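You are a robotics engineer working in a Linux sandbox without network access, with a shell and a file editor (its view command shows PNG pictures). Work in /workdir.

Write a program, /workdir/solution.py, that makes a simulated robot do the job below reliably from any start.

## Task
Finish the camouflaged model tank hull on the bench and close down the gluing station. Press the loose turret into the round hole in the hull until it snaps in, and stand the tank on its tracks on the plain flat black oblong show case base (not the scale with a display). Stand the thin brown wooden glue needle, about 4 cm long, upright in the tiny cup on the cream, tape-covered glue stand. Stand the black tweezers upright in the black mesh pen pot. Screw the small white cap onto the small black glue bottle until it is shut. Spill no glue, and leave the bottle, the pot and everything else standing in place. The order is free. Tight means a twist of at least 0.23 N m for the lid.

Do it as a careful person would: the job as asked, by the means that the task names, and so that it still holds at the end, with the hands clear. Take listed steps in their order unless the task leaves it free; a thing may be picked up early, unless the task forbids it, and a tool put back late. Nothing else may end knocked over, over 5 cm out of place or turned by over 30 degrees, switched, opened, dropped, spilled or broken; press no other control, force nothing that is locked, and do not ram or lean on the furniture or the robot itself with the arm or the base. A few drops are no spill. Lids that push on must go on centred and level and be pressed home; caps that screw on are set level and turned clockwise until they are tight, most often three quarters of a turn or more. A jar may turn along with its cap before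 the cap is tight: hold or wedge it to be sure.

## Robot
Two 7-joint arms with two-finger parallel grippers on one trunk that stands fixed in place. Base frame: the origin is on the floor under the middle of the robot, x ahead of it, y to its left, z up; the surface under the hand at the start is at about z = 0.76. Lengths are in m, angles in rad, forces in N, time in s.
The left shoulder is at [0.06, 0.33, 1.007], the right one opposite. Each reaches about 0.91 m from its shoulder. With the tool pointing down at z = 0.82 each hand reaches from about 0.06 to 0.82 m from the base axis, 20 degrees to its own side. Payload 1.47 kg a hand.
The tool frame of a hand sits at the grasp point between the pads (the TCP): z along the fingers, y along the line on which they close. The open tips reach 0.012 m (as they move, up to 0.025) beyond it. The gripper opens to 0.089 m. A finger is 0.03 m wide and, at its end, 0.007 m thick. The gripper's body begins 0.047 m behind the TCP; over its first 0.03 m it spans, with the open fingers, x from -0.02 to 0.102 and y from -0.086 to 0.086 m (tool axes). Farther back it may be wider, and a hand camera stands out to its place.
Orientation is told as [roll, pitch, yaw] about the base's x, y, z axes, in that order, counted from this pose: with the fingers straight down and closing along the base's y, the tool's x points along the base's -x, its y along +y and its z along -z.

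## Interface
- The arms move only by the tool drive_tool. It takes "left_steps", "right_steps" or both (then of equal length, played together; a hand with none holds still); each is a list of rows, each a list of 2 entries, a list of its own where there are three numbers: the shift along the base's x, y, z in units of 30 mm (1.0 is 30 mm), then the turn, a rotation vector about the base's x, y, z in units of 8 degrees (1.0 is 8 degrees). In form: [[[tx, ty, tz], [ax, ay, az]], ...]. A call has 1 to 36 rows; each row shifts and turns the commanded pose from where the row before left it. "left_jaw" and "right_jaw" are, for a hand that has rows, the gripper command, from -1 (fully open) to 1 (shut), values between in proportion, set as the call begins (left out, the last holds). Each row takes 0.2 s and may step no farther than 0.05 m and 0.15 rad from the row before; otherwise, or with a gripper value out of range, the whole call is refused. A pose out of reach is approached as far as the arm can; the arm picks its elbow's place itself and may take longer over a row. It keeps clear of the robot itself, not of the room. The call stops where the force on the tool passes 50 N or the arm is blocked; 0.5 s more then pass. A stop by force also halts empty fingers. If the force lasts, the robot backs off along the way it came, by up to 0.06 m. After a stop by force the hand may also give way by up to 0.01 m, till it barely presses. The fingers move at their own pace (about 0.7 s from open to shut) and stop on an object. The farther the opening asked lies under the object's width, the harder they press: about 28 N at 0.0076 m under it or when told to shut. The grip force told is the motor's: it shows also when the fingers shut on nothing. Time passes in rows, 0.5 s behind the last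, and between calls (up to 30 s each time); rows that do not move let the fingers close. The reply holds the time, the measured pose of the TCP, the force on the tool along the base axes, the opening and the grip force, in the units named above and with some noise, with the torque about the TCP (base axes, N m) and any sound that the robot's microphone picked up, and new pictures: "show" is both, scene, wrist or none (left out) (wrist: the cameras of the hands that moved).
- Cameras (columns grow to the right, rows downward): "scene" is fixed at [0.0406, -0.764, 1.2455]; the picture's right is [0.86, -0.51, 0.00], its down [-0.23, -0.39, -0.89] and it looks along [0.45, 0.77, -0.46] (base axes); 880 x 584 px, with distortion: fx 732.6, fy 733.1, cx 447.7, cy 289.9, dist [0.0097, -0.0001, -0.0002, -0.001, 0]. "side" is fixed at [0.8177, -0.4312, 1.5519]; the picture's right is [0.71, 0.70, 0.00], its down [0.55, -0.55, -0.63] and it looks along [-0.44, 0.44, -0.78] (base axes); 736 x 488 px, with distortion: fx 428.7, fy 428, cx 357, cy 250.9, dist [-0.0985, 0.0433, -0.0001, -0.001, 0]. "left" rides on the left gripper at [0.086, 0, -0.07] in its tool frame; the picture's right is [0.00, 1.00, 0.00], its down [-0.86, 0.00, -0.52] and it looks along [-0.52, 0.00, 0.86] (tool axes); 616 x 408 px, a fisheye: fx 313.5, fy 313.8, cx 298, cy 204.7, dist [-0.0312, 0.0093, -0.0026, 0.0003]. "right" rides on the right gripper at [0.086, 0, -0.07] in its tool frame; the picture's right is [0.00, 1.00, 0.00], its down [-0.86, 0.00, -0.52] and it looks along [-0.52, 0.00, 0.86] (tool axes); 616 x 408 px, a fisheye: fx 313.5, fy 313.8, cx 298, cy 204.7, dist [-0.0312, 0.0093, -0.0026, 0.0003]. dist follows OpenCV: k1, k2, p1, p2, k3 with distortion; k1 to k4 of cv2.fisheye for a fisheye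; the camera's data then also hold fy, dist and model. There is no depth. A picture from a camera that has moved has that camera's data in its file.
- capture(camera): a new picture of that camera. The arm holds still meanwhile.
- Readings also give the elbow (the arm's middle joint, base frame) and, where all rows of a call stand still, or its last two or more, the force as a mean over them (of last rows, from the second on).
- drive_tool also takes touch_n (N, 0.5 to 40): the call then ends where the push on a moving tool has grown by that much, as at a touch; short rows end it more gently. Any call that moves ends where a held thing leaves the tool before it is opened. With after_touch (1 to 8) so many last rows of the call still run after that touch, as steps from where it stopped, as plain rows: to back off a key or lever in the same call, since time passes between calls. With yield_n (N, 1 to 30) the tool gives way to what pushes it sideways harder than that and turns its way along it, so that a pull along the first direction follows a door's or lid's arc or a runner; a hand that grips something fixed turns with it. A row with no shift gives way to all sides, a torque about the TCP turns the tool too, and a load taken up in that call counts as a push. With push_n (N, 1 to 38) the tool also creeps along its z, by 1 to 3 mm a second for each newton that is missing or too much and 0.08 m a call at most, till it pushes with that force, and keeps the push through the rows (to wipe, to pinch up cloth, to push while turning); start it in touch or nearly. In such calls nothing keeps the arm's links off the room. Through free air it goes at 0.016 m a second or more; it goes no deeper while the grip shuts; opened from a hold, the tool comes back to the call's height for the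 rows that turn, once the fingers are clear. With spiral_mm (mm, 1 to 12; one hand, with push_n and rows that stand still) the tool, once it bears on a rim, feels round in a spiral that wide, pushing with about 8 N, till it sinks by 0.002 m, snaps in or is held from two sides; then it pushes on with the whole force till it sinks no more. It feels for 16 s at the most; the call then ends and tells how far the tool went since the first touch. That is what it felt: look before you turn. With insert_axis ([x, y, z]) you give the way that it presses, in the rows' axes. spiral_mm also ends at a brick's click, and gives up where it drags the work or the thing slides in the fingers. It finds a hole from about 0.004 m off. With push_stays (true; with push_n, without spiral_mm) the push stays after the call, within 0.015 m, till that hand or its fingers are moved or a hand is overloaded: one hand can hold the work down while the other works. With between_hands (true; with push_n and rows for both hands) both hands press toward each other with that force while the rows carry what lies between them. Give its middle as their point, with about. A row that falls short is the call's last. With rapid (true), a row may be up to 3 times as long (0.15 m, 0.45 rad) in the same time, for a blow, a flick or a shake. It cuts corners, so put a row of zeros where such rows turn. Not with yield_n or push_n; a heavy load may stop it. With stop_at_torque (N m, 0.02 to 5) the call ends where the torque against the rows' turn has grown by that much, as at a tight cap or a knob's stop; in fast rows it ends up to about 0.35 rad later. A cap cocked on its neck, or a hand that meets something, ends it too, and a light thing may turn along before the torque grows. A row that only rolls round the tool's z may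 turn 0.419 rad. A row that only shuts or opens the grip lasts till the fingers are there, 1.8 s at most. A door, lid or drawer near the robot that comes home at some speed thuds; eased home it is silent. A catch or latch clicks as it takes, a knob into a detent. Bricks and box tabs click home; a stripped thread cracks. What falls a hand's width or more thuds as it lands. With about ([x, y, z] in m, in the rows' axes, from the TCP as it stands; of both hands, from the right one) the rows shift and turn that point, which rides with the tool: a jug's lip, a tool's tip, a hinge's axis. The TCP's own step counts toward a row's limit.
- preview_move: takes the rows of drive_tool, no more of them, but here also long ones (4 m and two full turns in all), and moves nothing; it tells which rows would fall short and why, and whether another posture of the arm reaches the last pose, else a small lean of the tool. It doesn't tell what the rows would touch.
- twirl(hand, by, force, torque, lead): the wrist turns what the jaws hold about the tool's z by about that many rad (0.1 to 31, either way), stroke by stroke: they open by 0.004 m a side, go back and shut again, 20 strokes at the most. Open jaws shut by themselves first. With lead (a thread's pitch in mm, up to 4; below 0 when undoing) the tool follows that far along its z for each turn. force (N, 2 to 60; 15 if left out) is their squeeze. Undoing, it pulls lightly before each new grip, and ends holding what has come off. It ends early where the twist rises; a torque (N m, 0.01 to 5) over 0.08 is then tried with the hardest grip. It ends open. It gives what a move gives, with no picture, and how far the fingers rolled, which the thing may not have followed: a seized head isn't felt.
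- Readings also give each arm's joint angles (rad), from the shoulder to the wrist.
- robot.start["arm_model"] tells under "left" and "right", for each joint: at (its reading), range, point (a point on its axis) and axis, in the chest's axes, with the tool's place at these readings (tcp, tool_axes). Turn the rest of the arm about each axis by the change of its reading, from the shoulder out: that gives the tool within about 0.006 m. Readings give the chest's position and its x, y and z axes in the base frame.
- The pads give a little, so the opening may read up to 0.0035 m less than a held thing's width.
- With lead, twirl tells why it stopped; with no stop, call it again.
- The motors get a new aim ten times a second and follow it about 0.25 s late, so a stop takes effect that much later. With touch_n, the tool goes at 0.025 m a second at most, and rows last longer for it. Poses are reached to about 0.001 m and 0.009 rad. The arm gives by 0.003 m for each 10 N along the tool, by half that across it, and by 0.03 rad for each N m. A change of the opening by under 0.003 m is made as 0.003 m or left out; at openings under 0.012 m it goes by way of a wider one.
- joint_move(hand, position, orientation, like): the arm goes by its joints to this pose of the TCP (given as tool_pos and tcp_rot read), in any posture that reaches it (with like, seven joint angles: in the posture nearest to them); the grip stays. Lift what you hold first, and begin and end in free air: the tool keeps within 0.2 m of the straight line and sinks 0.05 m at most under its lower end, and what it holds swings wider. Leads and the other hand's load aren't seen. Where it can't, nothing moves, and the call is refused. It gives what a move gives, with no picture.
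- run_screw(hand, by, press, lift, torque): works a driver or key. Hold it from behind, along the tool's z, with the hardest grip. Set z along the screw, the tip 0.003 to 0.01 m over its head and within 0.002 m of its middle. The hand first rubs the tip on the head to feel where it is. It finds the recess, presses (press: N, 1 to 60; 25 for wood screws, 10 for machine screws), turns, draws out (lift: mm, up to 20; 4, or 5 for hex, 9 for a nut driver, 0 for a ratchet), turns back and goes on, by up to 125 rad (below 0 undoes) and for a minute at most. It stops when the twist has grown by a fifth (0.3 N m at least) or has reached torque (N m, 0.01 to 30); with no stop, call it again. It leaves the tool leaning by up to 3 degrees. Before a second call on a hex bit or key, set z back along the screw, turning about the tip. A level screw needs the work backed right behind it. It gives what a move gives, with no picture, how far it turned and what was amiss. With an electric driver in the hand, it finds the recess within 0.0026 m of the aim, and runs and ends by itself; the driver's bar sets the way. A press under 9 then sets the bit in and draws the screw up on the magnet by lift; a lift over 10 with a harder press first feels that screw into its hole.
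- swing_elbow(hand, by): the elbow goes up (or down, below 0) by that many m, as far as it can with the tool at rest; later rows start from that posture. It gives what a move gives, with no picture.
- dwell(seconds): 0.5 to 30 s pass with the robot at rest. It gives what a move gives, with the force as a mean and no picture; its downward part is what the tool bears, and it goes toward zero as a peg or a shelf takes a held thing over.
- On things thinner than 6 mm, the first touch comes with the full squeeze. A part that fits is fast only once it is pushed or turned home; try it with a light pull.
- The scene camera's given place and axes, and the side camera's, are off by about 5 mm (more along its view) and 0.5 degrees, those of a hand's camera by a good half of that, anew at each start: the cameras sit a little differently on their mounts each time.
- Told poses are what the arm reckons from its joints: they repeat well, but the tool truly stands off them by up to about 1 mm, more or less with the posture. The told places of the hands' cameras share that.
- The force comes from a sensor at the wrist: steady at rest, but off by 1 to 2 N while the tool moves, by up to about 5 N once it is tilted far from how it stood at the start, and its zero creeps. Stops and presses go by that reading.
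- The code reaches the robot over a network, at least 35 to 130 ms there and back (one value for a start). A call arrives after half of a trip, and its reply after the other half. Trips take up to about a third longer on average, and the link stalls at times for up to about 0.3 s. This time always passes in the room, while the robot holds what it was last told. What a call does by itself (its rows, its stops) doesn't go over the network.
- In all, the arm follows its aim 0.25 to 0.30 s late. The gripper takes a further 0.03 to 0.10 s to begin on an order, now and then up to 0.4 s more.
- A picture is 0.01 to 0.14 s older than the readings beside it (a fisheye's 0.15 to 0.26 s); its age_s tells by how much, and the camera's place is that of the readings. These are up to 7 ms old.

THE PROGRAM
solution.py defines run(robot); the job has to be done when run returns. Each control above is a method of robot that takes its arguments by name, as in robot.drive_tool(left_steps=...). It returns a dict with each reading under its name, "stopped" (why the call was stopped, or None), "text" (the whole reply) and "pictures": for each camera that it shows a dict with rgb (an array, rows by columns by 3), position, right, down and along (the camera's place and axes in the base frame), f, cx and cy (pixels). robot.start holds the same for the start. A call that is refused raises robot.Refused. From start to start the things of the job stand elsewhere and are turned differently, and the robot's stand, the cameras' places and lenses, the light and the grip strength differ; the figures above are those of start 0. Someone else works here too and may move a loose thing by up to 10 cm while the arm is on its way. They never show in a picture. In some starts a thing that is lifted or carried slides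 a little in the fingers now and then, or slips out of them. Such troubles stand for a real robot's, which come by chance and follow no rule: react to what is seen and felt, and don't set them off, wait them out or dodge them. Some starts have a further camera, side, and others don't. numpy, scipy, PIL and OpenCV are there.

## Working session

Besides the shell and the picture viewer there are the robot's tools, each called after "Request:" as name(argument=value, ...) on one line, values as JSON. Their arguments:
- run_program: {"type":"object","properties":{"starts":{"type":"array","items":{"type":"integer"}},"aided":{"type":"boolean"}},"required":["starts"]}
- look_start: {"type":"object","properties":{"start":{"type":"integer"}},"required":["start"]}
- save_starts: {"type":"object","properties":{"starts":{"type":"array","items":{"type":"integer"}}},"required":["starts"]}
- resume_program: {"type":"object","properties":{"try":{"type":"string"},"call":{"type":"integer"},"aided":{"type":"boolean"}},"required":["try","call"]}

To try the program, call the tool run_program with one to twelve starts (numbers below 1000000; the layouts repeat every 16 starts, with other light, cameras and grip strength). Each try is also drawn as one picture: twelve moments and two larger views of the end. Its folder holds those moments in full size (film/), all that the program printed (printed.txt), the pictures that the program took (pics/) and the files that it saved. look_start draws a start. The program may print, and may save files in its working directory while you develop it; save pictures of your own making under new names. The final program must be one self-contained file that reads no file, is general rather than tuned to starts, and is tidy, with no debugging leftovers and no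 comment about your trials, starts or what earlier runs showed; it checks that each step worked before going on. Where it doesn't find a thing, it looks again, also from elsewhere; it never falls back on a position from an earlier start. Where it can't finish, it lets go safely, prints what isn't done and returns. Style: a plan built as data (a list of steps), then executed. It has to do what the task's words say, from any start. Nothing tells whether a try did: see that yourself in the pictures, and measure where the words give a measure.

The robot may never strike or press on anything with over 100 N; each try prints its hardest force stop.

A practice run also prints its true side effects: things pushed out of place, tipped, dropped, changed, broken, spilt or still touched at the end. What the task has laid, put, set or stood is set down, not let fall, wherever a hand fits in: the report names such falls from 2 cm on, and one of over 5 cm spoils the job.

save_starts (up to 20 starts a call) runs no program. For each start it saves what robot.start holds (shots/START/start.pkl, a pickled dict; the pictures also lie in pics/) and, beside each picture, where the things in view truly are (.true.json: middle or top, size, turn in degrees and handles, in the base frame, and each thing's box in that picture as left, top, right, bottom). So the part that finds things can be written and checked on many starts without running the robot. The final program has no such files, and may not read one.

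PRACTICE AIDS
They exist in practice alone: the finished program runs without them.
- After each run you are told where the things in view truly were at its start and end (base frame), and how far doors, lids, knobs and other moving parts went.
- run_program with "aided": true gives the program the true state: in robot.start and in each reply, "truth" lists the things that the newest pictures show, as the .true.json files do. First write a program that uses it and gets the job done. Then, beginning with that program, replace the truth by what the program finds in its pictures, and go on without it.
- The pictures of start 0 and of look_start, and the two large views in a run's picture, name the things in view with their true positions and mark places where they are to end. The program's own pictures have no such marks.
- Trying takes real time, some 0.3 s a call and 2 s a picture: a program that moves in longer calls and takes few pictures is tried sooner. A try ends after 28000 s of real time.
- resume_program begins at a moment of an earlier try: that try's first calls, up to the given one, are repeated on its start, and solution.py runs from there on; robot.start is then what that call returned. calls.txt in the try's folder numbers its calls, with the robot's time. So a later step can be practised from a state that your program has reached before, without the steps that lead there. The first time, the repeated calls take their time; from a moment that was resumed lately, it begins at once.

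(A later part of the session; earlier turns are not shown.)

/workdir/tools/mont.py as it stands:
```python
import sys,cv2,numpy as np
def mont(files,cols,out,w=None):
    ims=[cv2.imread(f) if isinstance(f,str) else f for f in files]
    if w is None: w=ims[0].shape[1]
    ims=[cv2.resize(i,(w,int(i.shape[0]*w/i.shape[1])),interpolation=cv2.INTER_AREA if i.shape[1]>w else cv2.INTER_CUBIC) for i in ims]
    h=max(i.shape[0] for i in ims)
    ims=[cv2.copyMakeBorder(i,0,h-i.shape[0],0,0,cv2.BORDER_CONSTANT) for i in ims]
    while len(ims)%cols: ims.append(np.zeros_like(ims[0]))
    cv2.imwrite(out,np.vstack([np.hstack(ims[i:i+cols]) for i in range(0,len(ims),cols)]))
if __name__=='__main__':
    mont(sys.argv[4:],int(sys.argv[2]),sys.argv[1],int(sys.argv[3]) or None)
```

View /workdir/view/a.png

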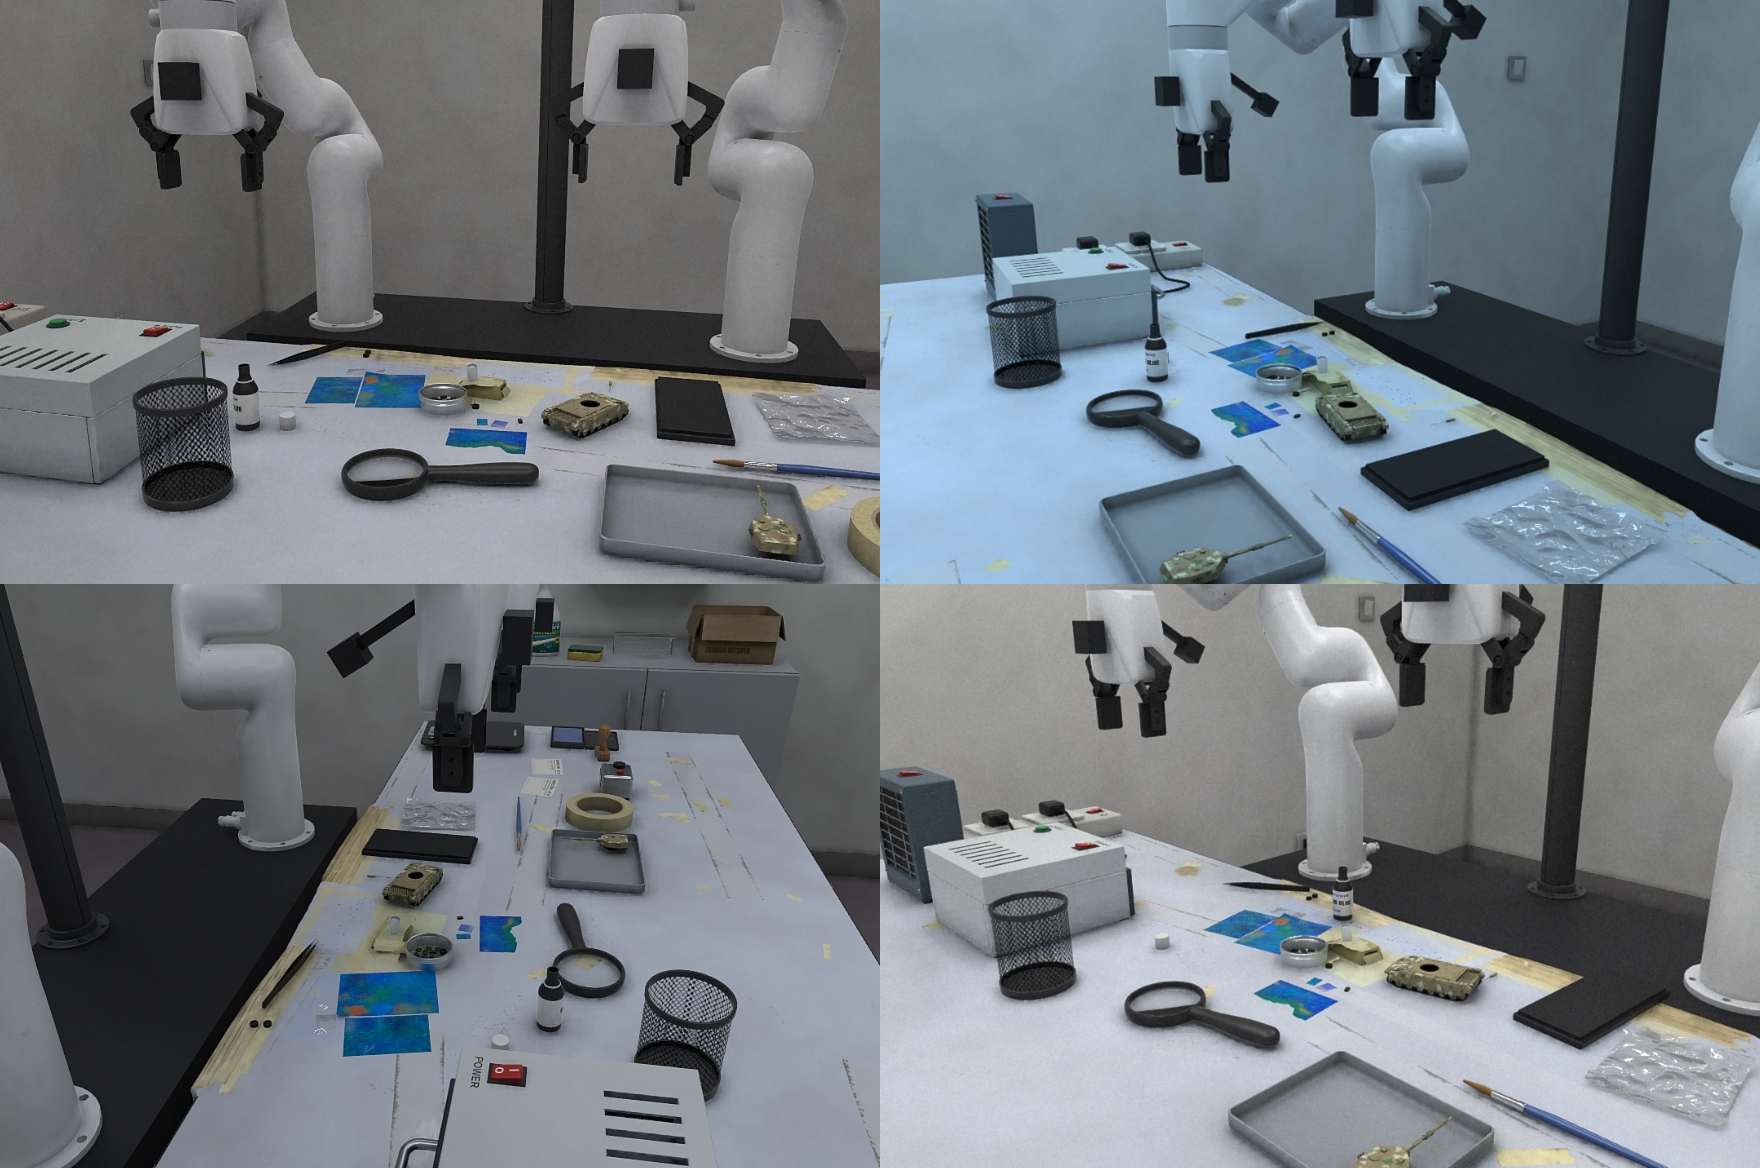

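View /workdir/view/b.png

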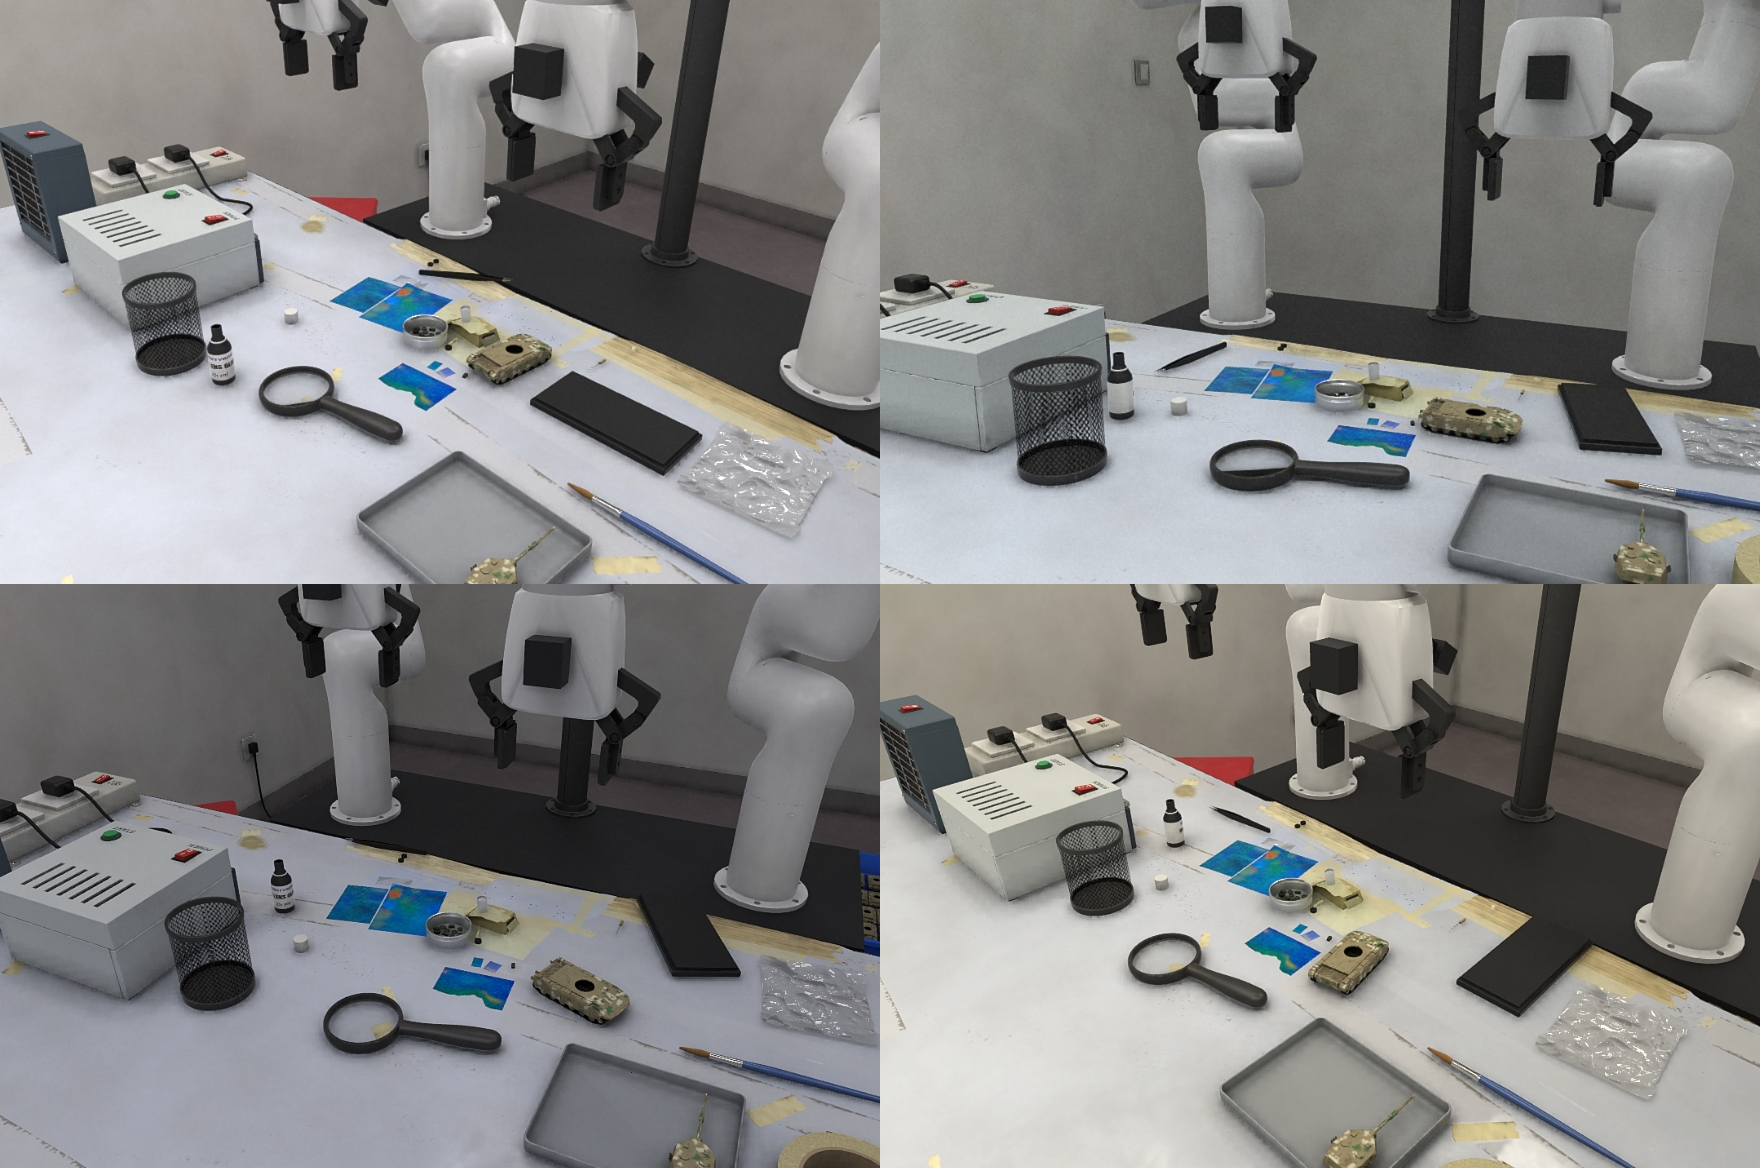

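```bash
cd /workdir; mkdir -p dev; cat > dev/base.py <<'E'
import math, pickle, time
import numpy as np, cv2
from scipy.spatial.transform import Rotation as Rot
R0=np.diag([-1.,1.,-1.])
def rpy2R(r): return Rot.from_euler('xyz',r).as_matrix()@R0
def R2rpy(R): return Rot.from_matrix(R@R0).as_euler('xyz')
def ori(yaw=0,tilt=0,roll=0):
    # degrees; tilt>0: camera side up
    return Rot.from_euler('xyz',[roll,tilt,yaw],degrees=True).as_matrix()@R0
class B:
    def __init__(s,robot):
        s.r=robot; s.last=dict(robot.start); s.n=0; s.log=[]
    def up(s,rep,tag=''):
        s.last.update(rep); return rep
    def pose(s,h): return np.array(s.last[h+'_tool_pos']),rpy2R(s.last[h+'_tcp_rot'])
    def rows(s,h,p,R,step=0.04,turn=0.14,minrows=1):
        p0,Ra=s.pose(h)
        d=np.array(p)-p0; w=Rot.from_matrix(R@Ra.T).as_rotvec()
        n=max(minrows,math.ceil(np.linalg.norm(d)/step),math.ceil(np.linalg.norm(w)/turn))
        return [[list(map(float,d/n/0.03)),list(map(float,w/n/math.radians(8)))] for _ in range(n)]
    def move(s,h,p,R=None,jaw=None,step=0.04,turn=0.14,**kw):
        if R is None: R=s.pose(h)[1]
        rows=s.rows(h,p,R,step,turn)
        while rows:
            a={h+'_steps':rows[:36]}; rows=rows[36:]
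            if jaw is not None: a[h+'_jaw']=jaw
            rep=s.up(s.r.drive_tool(**a,**kw))
            if rep['stopped']: print('STOP',rep['stopped']); break
        pp,RR=s.pose(h)
        print('move',h,np.round(p,4),'err',np.round((pp-p)*1000,1),np.round(np.degrees(Rot.from_matrix(RR@R.T).as_rotvec()),2),'q',s.last[h+'_joint angles'],'t',s.last['time_s'])
        return rep
    def still(s,h,n=1,jaw=None,**kw):
        a={h+'_steps':[[[0,0,0],[0,0,0]]]*n}
        if jaw is not None: a[h+'_jaw']=jaw
        return s.up(s.r.drive_tool(**a,**kw))
    def shot(s,cam,tag):
        rep=s.up(s.r.capture(camera=cam))
        pic=rep['pictures'][cam]
        d=dict(pic); d['state']={k:v for k,v in s.last.items() if k not in('pictures','text')}
        pickle.dump(d,open(f'{s.n:03d}_{tag}.pkl','wb')); s.n+=1
        return rep
E
cat > dev/e1.py <<'E'
def run(robot):
    b=B(robot)
    print([k for k in robot.start], dir(robot))
    print(robot.start.get('truth'))
    def look(h,tag,pt,dist,yaw=0,tilt=0):
        R=ori(yaw,tilt)
        along=R@np.array([-0.516,0,0.857]); cam=np.array(pt)-dist*along
        p=cam-R@np.array([0.086,0,-0.07])
        b.move(h,p,R); b.still(h,1); return b.shot(h,tag)
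    rep=look('left','turret',[0.585,0.267,0.77],0.17)
    print(rep['text']); print({k:v for k,v in rep.items() if k not in('text','pictures')})
    look('left','turret2',[0.585,0.267,0.77],0.15,0,20)
    look('left','turret3',[0.585,0.267,0.77],0.17,-30,-25)
    look('left','hull',[0.368,0.074,0.775],0.17)
    look('left','hull2',[0.368,0.074,0.775],0.17,-30,-25)
    look('left','needle',[0.273,0.125,0.762],0.145)
    look('left','needle2',[0.273,0.125,0.762],0.14,-60,0)
    look('left','cup',[0.331,-0.041,0.79],0.15,-60,0)
    look('left','cup2',[0.331,-0.041,0.79],0.15,-20,20)
    b.move('left',[0.4,0.3,1.0],ori())
    look('right','tweez',[0.264,-0.289,0.764],0.17)
    look('right','lid',[0.48,-0.22,0.768],0.2,30,0)
    b.move('right',[0.5,-0.15,0.95],ori(30))
    look('right','bottle',[0.664,-0.089,0.82],0.16,30,0)
    b.shot('scene','sc1')
    b.move('right',[0.5,-0.15,0.95],ori(30))
    look('right','pot',[0.62,-0.237,0.85],0.2,30,0)
    b.move('right',[0.35,-0.4,1.0],ori(0))
    for j in (-1,-0.5,0,0.5,1):
        b.still('right',5,jaw=j); print(j,b.last['right_finger_gap'],b.last['right_gripper_force']); b.shot('right','jaw'); b.shot('scene','jaw')
E
cat dev/base.py dev/e1.py > solution.py
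```

```text
(no output)
```

Request:
run_program(starts=[0], aided=true)

```text
start 0: the program ran to its end; ended at 57 s after 59 calls; force stops 0; side effects: none; picture: runs/002_start0/film.png
truly, at the start (base frame, m): model tank hull middle [0.368, 0.074, 0.771], turned -106.0 degrees; case top [0.316, 0.19, 0.772], turned -86.0 degrees; glue needle middle [0.273, 0.125, 0.762], turned -90.0 degrees; glue cup top [0.331, -0.041, 0.779], turned -90.0 degrees; black tweezers middle [0.264, -0.289, 0.764], turned -65.0 degrees; pen pot top [0.62, -0.237, 0.764], turned 113.0 degrees; lens glue bottle middle [0.664, -0.089, 0.796], turned 116.0 degrees; curing box power switch middle [0.495, -0.365, 0.866], turned to 8.0 degrees (shut 8.0, open -8.0); show case middle [0.316, 0.19, 0.766], turned -86.0 degrees; lid middle [0.48, -0.22, 0.768], turned -90.0 degrees; used foil sheet middle [0.36, -0.212, 0.76], its own corners [[0.309, -0.193, 0.76], [0.323, -0.251, 0.76], [0.41, -0.231, 0.76], [0.397, -0.172, 0.76]], 100% lying open; holographic foil sheet middle [0.345, -0.141, 0.76], its own corners [[0.282, -0.115, 0.76], [0.299, -0.192, 0.765], [0.408, -0.168, 0.76], [0.391, -0.09, 0.76]], 100% lying open; clear backing film middle [0.288, -0.196, 0.76], its own corners [[0.271, -0.174, 0.76], [0.284, -0.223, 0.76], [0.305, -0.217, 0.76], [0.292, -0.169, 0.76]], 100% lying open; dusting brush middle [0.462, 0.345, 0.765], turned -86.0 degrees; curing box start button middle [0.495, -0.49, 0.867], slid to -0.0 (shut 0.0, open 0.004); grey turret tray middle [0.585, 0.215, 0.768], turned -90.0 degrees
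truly, at the end (base frame, m): model tank hull middle [0.368, 0.074, 0.771], turned -106.0 degrees; case top [0.316, 0.19, 0.772], turned -86.0 degrees; glue needle middle [0.273, 0.125, 0.762], turned -90.0 degrees; glue cup top [0.331, -0.041, 0.779], turned -90.0 degrees; black tweezers middle [0.264, -0.289, 0.764], turned -65.0 degrees; pen pot top [0.62, -0.237, 0.764], turned 113.0 degrees; lens glue bottle middle [0.664, -0.089, 0.796], turned 116.0 degrees; curing box power switch middle [0.495, -0.365, 0.866], turned to 8.0 degrees (shut 8.0, open -8.0); curing box start button middle [0.495, -0.49, 0.867], slid to -0.0 (shut 0.0, open 0.004); dusting brush middle [0.462, 0.345, 0.765], turned -86.0 degrees; nearly empty bag of model parts middle [0.325, 0.354, 0.765]; curing box drawer middle [0.499, -0.43, 0.782], slid to 0.0 (shut 0.0, open 0.15); curing box middle [0.55, -0.43, 0.812], turned -90.0 degrees; show case middle [0.316, 0.19, 0.766], turned -86.0 degrees; black tweezers leaf middle [0.264, -0.28, 0.764], turned to -0.0 degrees (shut 0.0, open 2.0); used foil sheet middle [0.36, -0.212, 0.76], its own corners [[0.309, -0.193, 0.76], [0.323, -0.251, 0.76], [0.41, -0.231, 0.76], [0.397, -0.172, 0.76]], 100% lying open
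truly, parts that move: curing box power switch turns from 8 (shut) to -8 (open) degrees: 8 at the start, 8 to 8 on the way, 8 at the end; curing box start button slides from 0 (shut) to 4 (open) mm: -0 at the start, -0 to -0 on the way, -0 at the end; zero button slides from 0 (shut) to 4 (open) mm: -0 at the start, -0 to -0 on the way, -0 at the end; count button slides from 0 (shut) to 5 (open) mm: -0 at the start, -0 to -0 on the way, -0 at the end; black tweezers leaf turns from 0 (shut) to 2 (open) degrees: -0 at the start, -0 to -0 on the way, -0 at the end; curing box drawer slides from 0 (shut) to 150 (open) mm: 0 at the start, 0 to 0 on the way, 0 at the end
65, 0.869]], 'moves': 'turns', 'axis': [0.0, -1.0, 0.0], 'pivot': [0.495, -0.365, 0.865], 'now': 8.0, 'shut_open': [8.0, -8.0]}, {'name': 'inspection card', 'centre': [0.49, 0.52, 0.76], 'size': [0.09, 0.06, 0.0], 'yaw': -97.0, 'tilt': 0, 'foot_top_z': [0.76, 0.76]}]}
move left [0.6131 0.267  0.8221] err [ 0.6 -0.3  0.4] [ 0.16 -0.18  0.06] q [0.117, 0.733, -0.023, 1.377, 0.047, 1.375, -3.061] t 4.5
move left [0.5559 0.2838 0.8379] err [-0.7 -0.4  0.7] [-0.04  0.24 -0.1 ] q [-1.281, 0.527, 1.236, 2.402, -0.848, 0.29, -3.06] t 7.6
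move left [0.3663 0.074  0.8507] err [-1.   0.1 -0.6] [ 0.23 -0.11  0.11] q [-1.066, 0.244, 1.768, 2.457, -0.356, 0.766, -2.171] t 10.8
move left [0.3389 0.0908 0.8429] err [ 0.8 -0.5  0.2] [ 0.28  0.06 -0.1 ] q [-1.627, 0.415, 2.175, 2.817, -1.264, 0.353, -1.986] t 13.4
move left [0.2842 0.125  0.8163] err [-0.6  0.1 -0.7] [-0.23 -0.06 -0.  ] q [-1.457, 0.48, 2.1, 2.789, -0.651, 0.716, -1.927] t 16.0
move left [0.2799 0.1131 0.812 ] err [ 0.6  0.6 -0.3] [-0.14  0.25  0.18] q [-1.236, 0.593, 1.901, 2.749, -0.824, 0.798, -2.813] t 19.2
move left [ 0.3353 -0.0484  0.8486] err [-0.   0.2  0.2] [ 0.55 -0.15 -0.22] q [-0.271, 0.527, 1.293, 2.171, -0.656, 0.934, -2.777] t 21.9
move left [ 0.3574 -0.0506  0.8421] err [-0.4 -0.2  0. ] [ 0.01 -0.13  0.39] q [-0.012, 0.698, 1.026, 1.812, -0.4, 1.264, -2.32] t 24.7
move left [0.4 0.3 1. ] err [ 0.  0. -1.] [-0.29  0.    0.  ] q [-1.895, 0.824, 2.262, 2.344, -0.602, 1.426, -2.487] t 28.4
move right [ 0.2623 -0.289   0.8397] err [-0.5  0.7 -0.1] [0.11 0.   0.  ] q [0.754, -1.005, -0.71, 3.056, -0.677, 1.07, -2.45] t 30.6
move right [ 0.4651 -0.2286  0.8694] err [ 0.9 -0.5 -0.3] [-0.16  0.04 -0.21] q [1.782, -0.408, -1.494, 2.351, -0.534, 0.899, -3.014] t 33.5
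move right [ 0.5  -0.15  0.95] err [-0.2  0.2  0.5] [-0.19  0.09  0.08] q [2.136, -0.522, -1.553, 2.016, -0.567, 1.201, -2.854] t 35.8
move right [ 0.667  -0.0873  0.8871] err [-0.8 -0.  -0.8] [ 0.21 -0.01  0.2 ] q [2.908, -1.025, -2.016, 1.206, -0.894, 1.41, -2.88] t 37.4
move right [ 0.5  -0.15  0.95] err [ 0.5 -0.2 -0.4] [ 0.26 -0.11  0.08] q [2.147, -0.677, -1.499, 2.004, -0.709, 1.276, -2.756] t 40.2
move right [ 0.6051 -0.2456  0.9514] err [-0.   1.7  0.7] [-0.1   0.4   0.08] q [2.278, -0.792, -1.73, 1.663, -0.794, 1.4, -3.005] t 42.5
move right [ 0.35 -0.4   1.  ] err [-1.3  0.2 -0.3] [-0.12 -0.52 -0.12] q [0.955, -1.066, -0.806, 2.447, -0.689, 1.58, -2.665] t 46.5
-1 0.0888 0.0
-0.5 0.0668 0.0
0 0.044 0.1
0.5 0.022 0.1
1 0.0 22.8
```

```bash
cd /workdir; ls runs/002_start0 runs/002_start0/*/; cat runs/002_start0/calls.txt | head -20; cut -c1-1500 runs/002_start0/printed.txt | head -40
```

```text
runs/002_start0:
000_turret.pkl
001_turret2.pkl
002_turret3.pkl
003_hull.pkl
004_hull2.pkl
005_needle.pkl
006_needle2.pkl
007_cup.pkl
008_cup2.pkl
009_tweez.pkl
010_lid.pkl
011_bottle.pkl
012_sc1.pkl
013_pot.pkl
014_jaw.pkl
015_jaw.pkl
016_jaw.pkl
017_jaw.pkl
018_jaw.pkl
019_jaw.pkl
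020_jaw.pkl
021_jaw.pkl
022_jaw.pkl
023_jaw.pkl
calls.txt
film
film.png
pics
printed.txt
solution.py

runs/002_start0/film/:
00_0s.png
01_5s.png
02_16s.png
03_22s.png
04_28s.png
05_34s.png
06_44s.png
07_48s.png
08_51s.png
09_53s.png
10_57s.png
11_57s.png

runs/002_start0/pics/:
000_left.json
000_left.png
000_right.json
000_right.png
000_scene.json
000_scene.png
000_side.json
000_side.png
003_left.json
003_left.png
007_left.json
007_left.png
010_left.json
010_left.png
014_left.json
014_left.png
017_left.json
017_left.png
021_left.json
021_left.png
024_left.json
024_left.png
028_left.json
028_left.png
031_left.json
031_left.png
036_right.json
036_right.png
040_right.json
040_right.png
044_right.json
044_right.png
045_scene.json
045_scene.png
050_right.json
050_right.png
053_right.json
053_right.png
054_scene.json
054_scene.png
056_right.json
056_right.png
057_scene.json
057_scene.png
059_right.json
059_right.png
060_scene.json
060_scene.png
062_right.json
062_right.png
063_scene.json
063_scene.png
065_right.json
065_right.png
066_scene.json
066_scene.png
1 2.3 s drive_tool
2 3.1 s drive_tool
3 3.2 s capture
4 4.5 s drive_tool
5 5.3 s drive_tool
6 5.4 s capture
7 7.6 s drive_tool
8 8.4 s drive_tool
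9 8.5 s capture
10 10.8 s drive_tool
11 11.6 s drive_tool
12 11.7 s capture
13 13.4 s drive_tool
14 14.3 s drive_tool
15 14.4 s capture
16 16.0 s drive_tool
17 16.8 s drive_tool
18 16.9 s capture
19 19.2 s drive_tool
20 20.2 s drive_tool
['stopped', 'text', 'time_s', 'left_tool_pos', 'left_tcp_rot', 'left_wrist_force', 'left_moment', 'left_finger_gap', 'left_gripper_force', 'left_joint angles', 'left_elbow', 'right_tool_pos', 'right_tcp_rot', 'right_wrist_force', 'right_moment', 'right_finger_gap', 'right_gripper_force', 'right_joint angles', 'right_elbow', 'chest position', 'chest axes', 'truth', 'pictures', 'arm_model'] ['Refused', '__class__', '__delattr__', '__dict__', '__dir__', '__doc__', '__eq__', '__firstlineno__', '__format__', '__ge__', '__getattr__', '__getattribute__', '__getstate__', '__gt__', '__hash__', '__init__', '__init_subclass__', '__le__', '__lt__', '__module__', '__ne__', '__new__', '__reduce__', '__reduce_ex__', '__repr__', '__setattr__', '__sizeof__', '__static_attributes__', '__str__', '__subclasshook__', '__weakref__', '_answer', '_n', 'start']
[{'name': 'model tank hull', 'centre': [0.368, 0.074, 0.771], 'size': [0.05, 0.104, 0.022], 'yaw': -106.0, 'tilt': 0, 'foot_top_z': [0.76, 0.782]}, {'name': 'case', 'top': [0.316, 0.19, 0.772], 'size': [0.068, 0.158], 'yaw': -86.0}, {'name': 'glue needle', 'centre': [0.273, 0.125, 0.762], 'size': [0.004, 0.003, 0.035], 'yaw': -90.0, 'tilt': 90, 'foot_top_z': [0.76, 0.763]}, {'name': 'glue cup', 'top': [0.331, -0.041, 0.779], 'size': [0.01, 0.01], 'yaw': -90.0}, {'name': 'black tweezers', 'centre': [0.264, -0.289, 0.764], 'size': [0.14, 0.004, 0.009], 'yaw': -65.0, 'tilt': 0, 'foot_top_z': [0.76, 0.769]}, {'name': 'pen pot', 'top': [0.62, -0.237, 0.764], 'size': [0.055, 0.055], 'yaw': 113.0}, {'name': 'lens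 glue bottle', 'centre': [0.664, -0.089, 0.796], 'size': [0.027, 0.027, 0.073], 'yaw': 116.0, 'tilt': 0, 'foot_top_z': [0.76, 0.833]}, {'name': 'curing box power switch', 'centre': [0.495, -0.365, 0.866], 'handles': [[0.502, -0.365, 0.871], [0.486, -0.365, 0.869]], 'moves': 'turns', 'axis': [0.0, -1.0, 0.0], 'pivot': [0.495, -0.365, 0.865], 'now': 8.0, 'shut_open': [8.0, -8.0]}, {'name': 'show case', 'centre': [0.316, 0.19, 0.766], 'size': [0.08, 0.17, 0.012], 'yaw': -86.0, 'tilt': 0, 'foot_top_z': [0.76, 0.772]}, {'name': 'lid', 'centre': [0.48, -0.22, 0.768], 'size': [0.018, 0.018, 0.016], 'yaw': -90.0, 'tilt': 0, 'foot_top_z': [0.76, 0.776]}, {'name': 'used foil sheet', 'centre': [0.36, -0.212, 0.76], 'corners': [[0.41, -0.231, 0.76], [0.397, -0.172, 0.76], [0.309, -0.193
move left [0.5833 0.267  0.8457] err [ 0.  -1.1  0.8] [ 0.11  0.23 -0.11] q [0.229, 0.339, -0.115, 1.97, 0.049, 0.838, -3.056] t 2.3
taken
{'stopped': None, 'taken': '', 'truth': [{'name': 'model tank hull', 'centre': [0.368, 0.074, 0.771], 'size': [0.05, 0.104, 0.022], 'yaw': -106.0, 'tilt': 0, 'foot_top_z': [0.76, 0.782]}, {'name': 'case', 'top': [0.316, 0.19, 0.772], 'size': [0.068, 0.158], 'yaw': -86.0}, {'name': 'glue needle', 'centre': [0.273, 0.125, 0.762], 'size': [0.004, 0.003, 0.035], 'yaw': -90.0, 'tilt': 90, 'foot_top_z': [0.76, 0.763]}, {'name': 'glue cup', 'top': [0.331, -0.041, 0.779], 'size': [0.01, 0.01], 'yaw': -90.0}, {'name': 'black tweezers', 'centre': [0.264, -0.289, 0.764], 'size': [0.14, 0.004, 0.009], 'yaw': -65.0, 'tilt': 0, 'foot_top_z': [0.76, 0.769]}, {'name': 'pen pot', 'top': [0.62, -0.237, 0.764], 'size': [0.055, 0.055], 'yaw': 113.0}, {'name': 'lens glue bottle', 'centre': [0.664, -0.089, 0.796], 'size': [0.027, 0.027, 0.073], 'yaw': 116.0, 'tilt': 0, 'foot_top_z': [0.76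, 0.833]}, {'name': 'model turret', 'centre': [0.585, 0.267, 0.773], 'size': [0.036, 0.105, 0.018], 'yaw': -89.0, 'tilt': 0, 'foot_top_z': [0.764, 0.782]}, {'name': 'grey turret tray', 'centre': [0.585, 0.215, 0.768], 'size': [0.17, 0.135, 0.016], 'yaw': -90.0, 'tilt': 0, 'foot_top_z': [0.76, 0.776]}, {'name': 'masking tape', 'centre': [0.595, 0.385, 0.772], 'size': [0.112, 0.112, 0.025], 'yaw': -70.0, 'tilt': 0, 'foot_top_z': [0.76, 0.785]}, {'name': 'dusting brush', 'centre': [0.462, 0.345, 0.765], 'size': [0.225, 0.009, 0.01], 'yaw': -86.0, 'tilt': 0, 'foot_top_z': [0.76, 0.77]}, {'name': 'zero button', 'centre
move left [0.6131 0.267  0.8221] err [ 0.6 -0.3  0.4] [ 0.16 -0.18  0.06] q [0.117, 0.733, -0.023, 1.377, 0.047, 1.375, -3.061] t 4.5
move left [0.5559 0.2838 0.8379] err [-0.7 -0.4  0.7] [-0.04  0.24 -0.1 ] q [-1.281, 0.527, 1.236, 2.402, -0.848, 0.29, -3.06] t 7.6
move left [0.3663 0.074  0.8507] err [-1.   0.1 -0.6] [ 0.23 -0.11  0.11] q [-1.066, 0.244, 1.768, 2.457, -0.356, 0.766, -2.171] t 10.8
move left [0.3389 0.0908 0.8429] err [ 0.8 -0.5  0.2] [ 0.28  0.06 -0.1 ] q [-1.627, 0.415, 2.175, 2.817, -1.264, 0.353, -1.986] t 13.4
move left [0.2842 0.125  0.8163] err [-0.6  0.1 -0.7] [-0.23 -0.06 -0.  ] q [-1.457, 0.48, 2.1, 2.789, -0.651, 0.716, -1.927] t 16.0
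move left [0.2799 0.1131 0.812 ] err [ 0.6  0.6 -0.3] [-0.14  0.25  0.18] q [-1.236, 0.593, 1.901, 2.749, -0.824, 0.798, -2.813] t 19.2
move left [ 0.3353 -0.0484  0.8486] err [-0.   0.2  0.2] [ 0.55 -0.15 -0.22] q [-0.271, 0.527, 1.293, 2.171, -0.656, 0.934, -2.777] t 21.9
move left [ 0.3574 -0.0506  0.8421] err [-0.4 -0.2  0. ] [ 0.01 -0.13  0.39] q [-0.012, 0.698, 1.026, 1.812, -0.4, 1.264, -2.32] t 24.7
move left [0.4 0.3 1. ] err [ 0.  0. -1.] [-0.29  0.    0.  ] q [-1.895, 0.824, 2.262, 2.344, -0.602, 1.426, -2.487] t 28.4
move right [ 0.2623 -0.289   0.8397] err [-0.5  0.7 -0.1] [0.11 0.   0.  ] q [0.754, -1.005, -0.71, 3.056, -0.677, 1.07, -2.45] t 30.6
move right [ 0.4651 -0.2286  0.8694] err [ 0.9 -0.5 -0.3] [-0.16  0.04 -0.21] q [1.782, -0.408, -1.494, 2.351, -0.534, 0.899, -3.014] t 33.5
move right [ 0.5  -0.15  0.95] err [-0.2  0.2  0.5] [-0.19  0.09  0.08] q [2.136, -0.522, -1.553, 2.016, -0.567, 1.201, -2.854] t 35.8
move right [ 0.667  -0.0873  0.8871] err [-0.8 -0.  -0.8] [ 0.21 -0.01  0.2 ] q [2.908, -1.025, -2.016, 1.206, -0.894, 1.41, -2.88] t 37.4
move right [ 0.5  -0.15  0.95] err [ 0.5 -0.2 -0.4] [ 0.26 -0.11  0.08] q [2.147, -0.677, -1.499, 2.004, -0.709, 1.276, -2.756] t 40.2
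move right [ 0.6051 -0.2456  0.9514] err [-0.   1.7  0.7] [-0.1   0.4   0.08] q [2.278, -0.792, -1.73, 1.663, -0.794, 1.4, -3.005] t 42.5
move right [ 0.35 -0.4   1.  ] err [-1.3  0.2 -0.3] [-0.12 -0.52 -0.12] q [0.955, -1.066, -0.806, 2.447, -0.689, 1.58, -2.665] t 46.5
-1 0.0888 0.0
-0.5 0.0668 0.0
0 0.044 0.1
0.5 0.022 0.1
1 0.0 22.8
```

```bash
cd /workdir; P=runs/002_start0/pics; python3 tools/mont.py view/a.png 2 924 $P/{003,007,010,014}_left.png;python3 tools/mont.py view/b.png 2 924 $P/{017,021,024,028}_left.png; python3 tools/mont.py view/c.png 2 924 $P/031_left.png $P/{036,040,044}_right.png; python3 - <<'E'
import pickle
d=pickle.load(open('runs/002_start0/000_turret.pkl','rb'))
print([t['name'] for t in d['state']['truth']])
print({k:v for k,v in d.items() if k not in('rgb','state')})
print({k:v for k,v in d['state'].items() if k not in('truth','arm_model')})
E
```

```text
['model tank hull', 'case', 'glue needle', 'glue cup', 'black tweezers', 'pen pot', 'lens glue bottle', 'model turret', 'grey turret tray', 'masking tape', 'dusting brush', 'zero button', 'tally counter', 'count button', 'curing box power switch', 'inspection card']
{'position': array([0.4964, 0.2667, 0.9151]), 'right': array([ 1.5e-03,  1.0e+00, -3.0e-04]), 'down': array([ 0.8573, -0.0011,  0.5148]), 'along': array([ 0.5148, -0.0009, -0.8573]), 'f': 313.5, 'cx': 298.0, 'cy': 204.7, 'fy': 313.8, 'dist': array([-0.0312,  0.0093, -0.0026,  0.0003]), 'model': 'fisheye', 'age_s': 0.195}
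{'stopped': None, 'time_s': 3.1, 'left_tool_pos': [0.5829, 0.2666, 0.8457], 'left_tcp_rot': [0.0, 0.002, 0.0], 'left_wrist_force': [-0.2, -0.2, 0.2], 'left_moment': [0.02, -0.03, 0.0], 'left_finger_gap': 0.0888, 'left_gripper_force': 0.0, 'left_joint angles': [0.227, 0.337, -0.113, 1.976, 0.051, 0.833, -3.056], 'left_elbow': [0.2039, 0.3029, 1.2662], 'right_tool_pos': [0.3956, -0.2405, 1.0853], 'right_tcp_rot': [0.0, 0.0, 0.0], 'right_wrist_force': [0.1, 0.1, 0.3], 'right_moment': [-0.01, 0.01, 0.0], 'right_finger_gap': 0.0888, 'right_gripper_force': 0.1, 'right_joint angles': [1.119, -0.583, -0.621, 2.114, -0.326, 1.524, -2.545], 'right_elbow': [0.0329, -0.4558, 1.2748], 'chest position': [-0.0, -0.0001, 1.007], 'chest axes': [[1.0, 0.0, 0.0], [0.0, 1.0, 0.0], [0.0, 0.0, 1.0]], "left joints allow a turn about the tool's z of": [0.0, -6.283], 'left_mean force': [-0.01, -0.08, 0.09], 'right_mean force': [-0.09, -0.15, 0.27], 'taken': ''}
```

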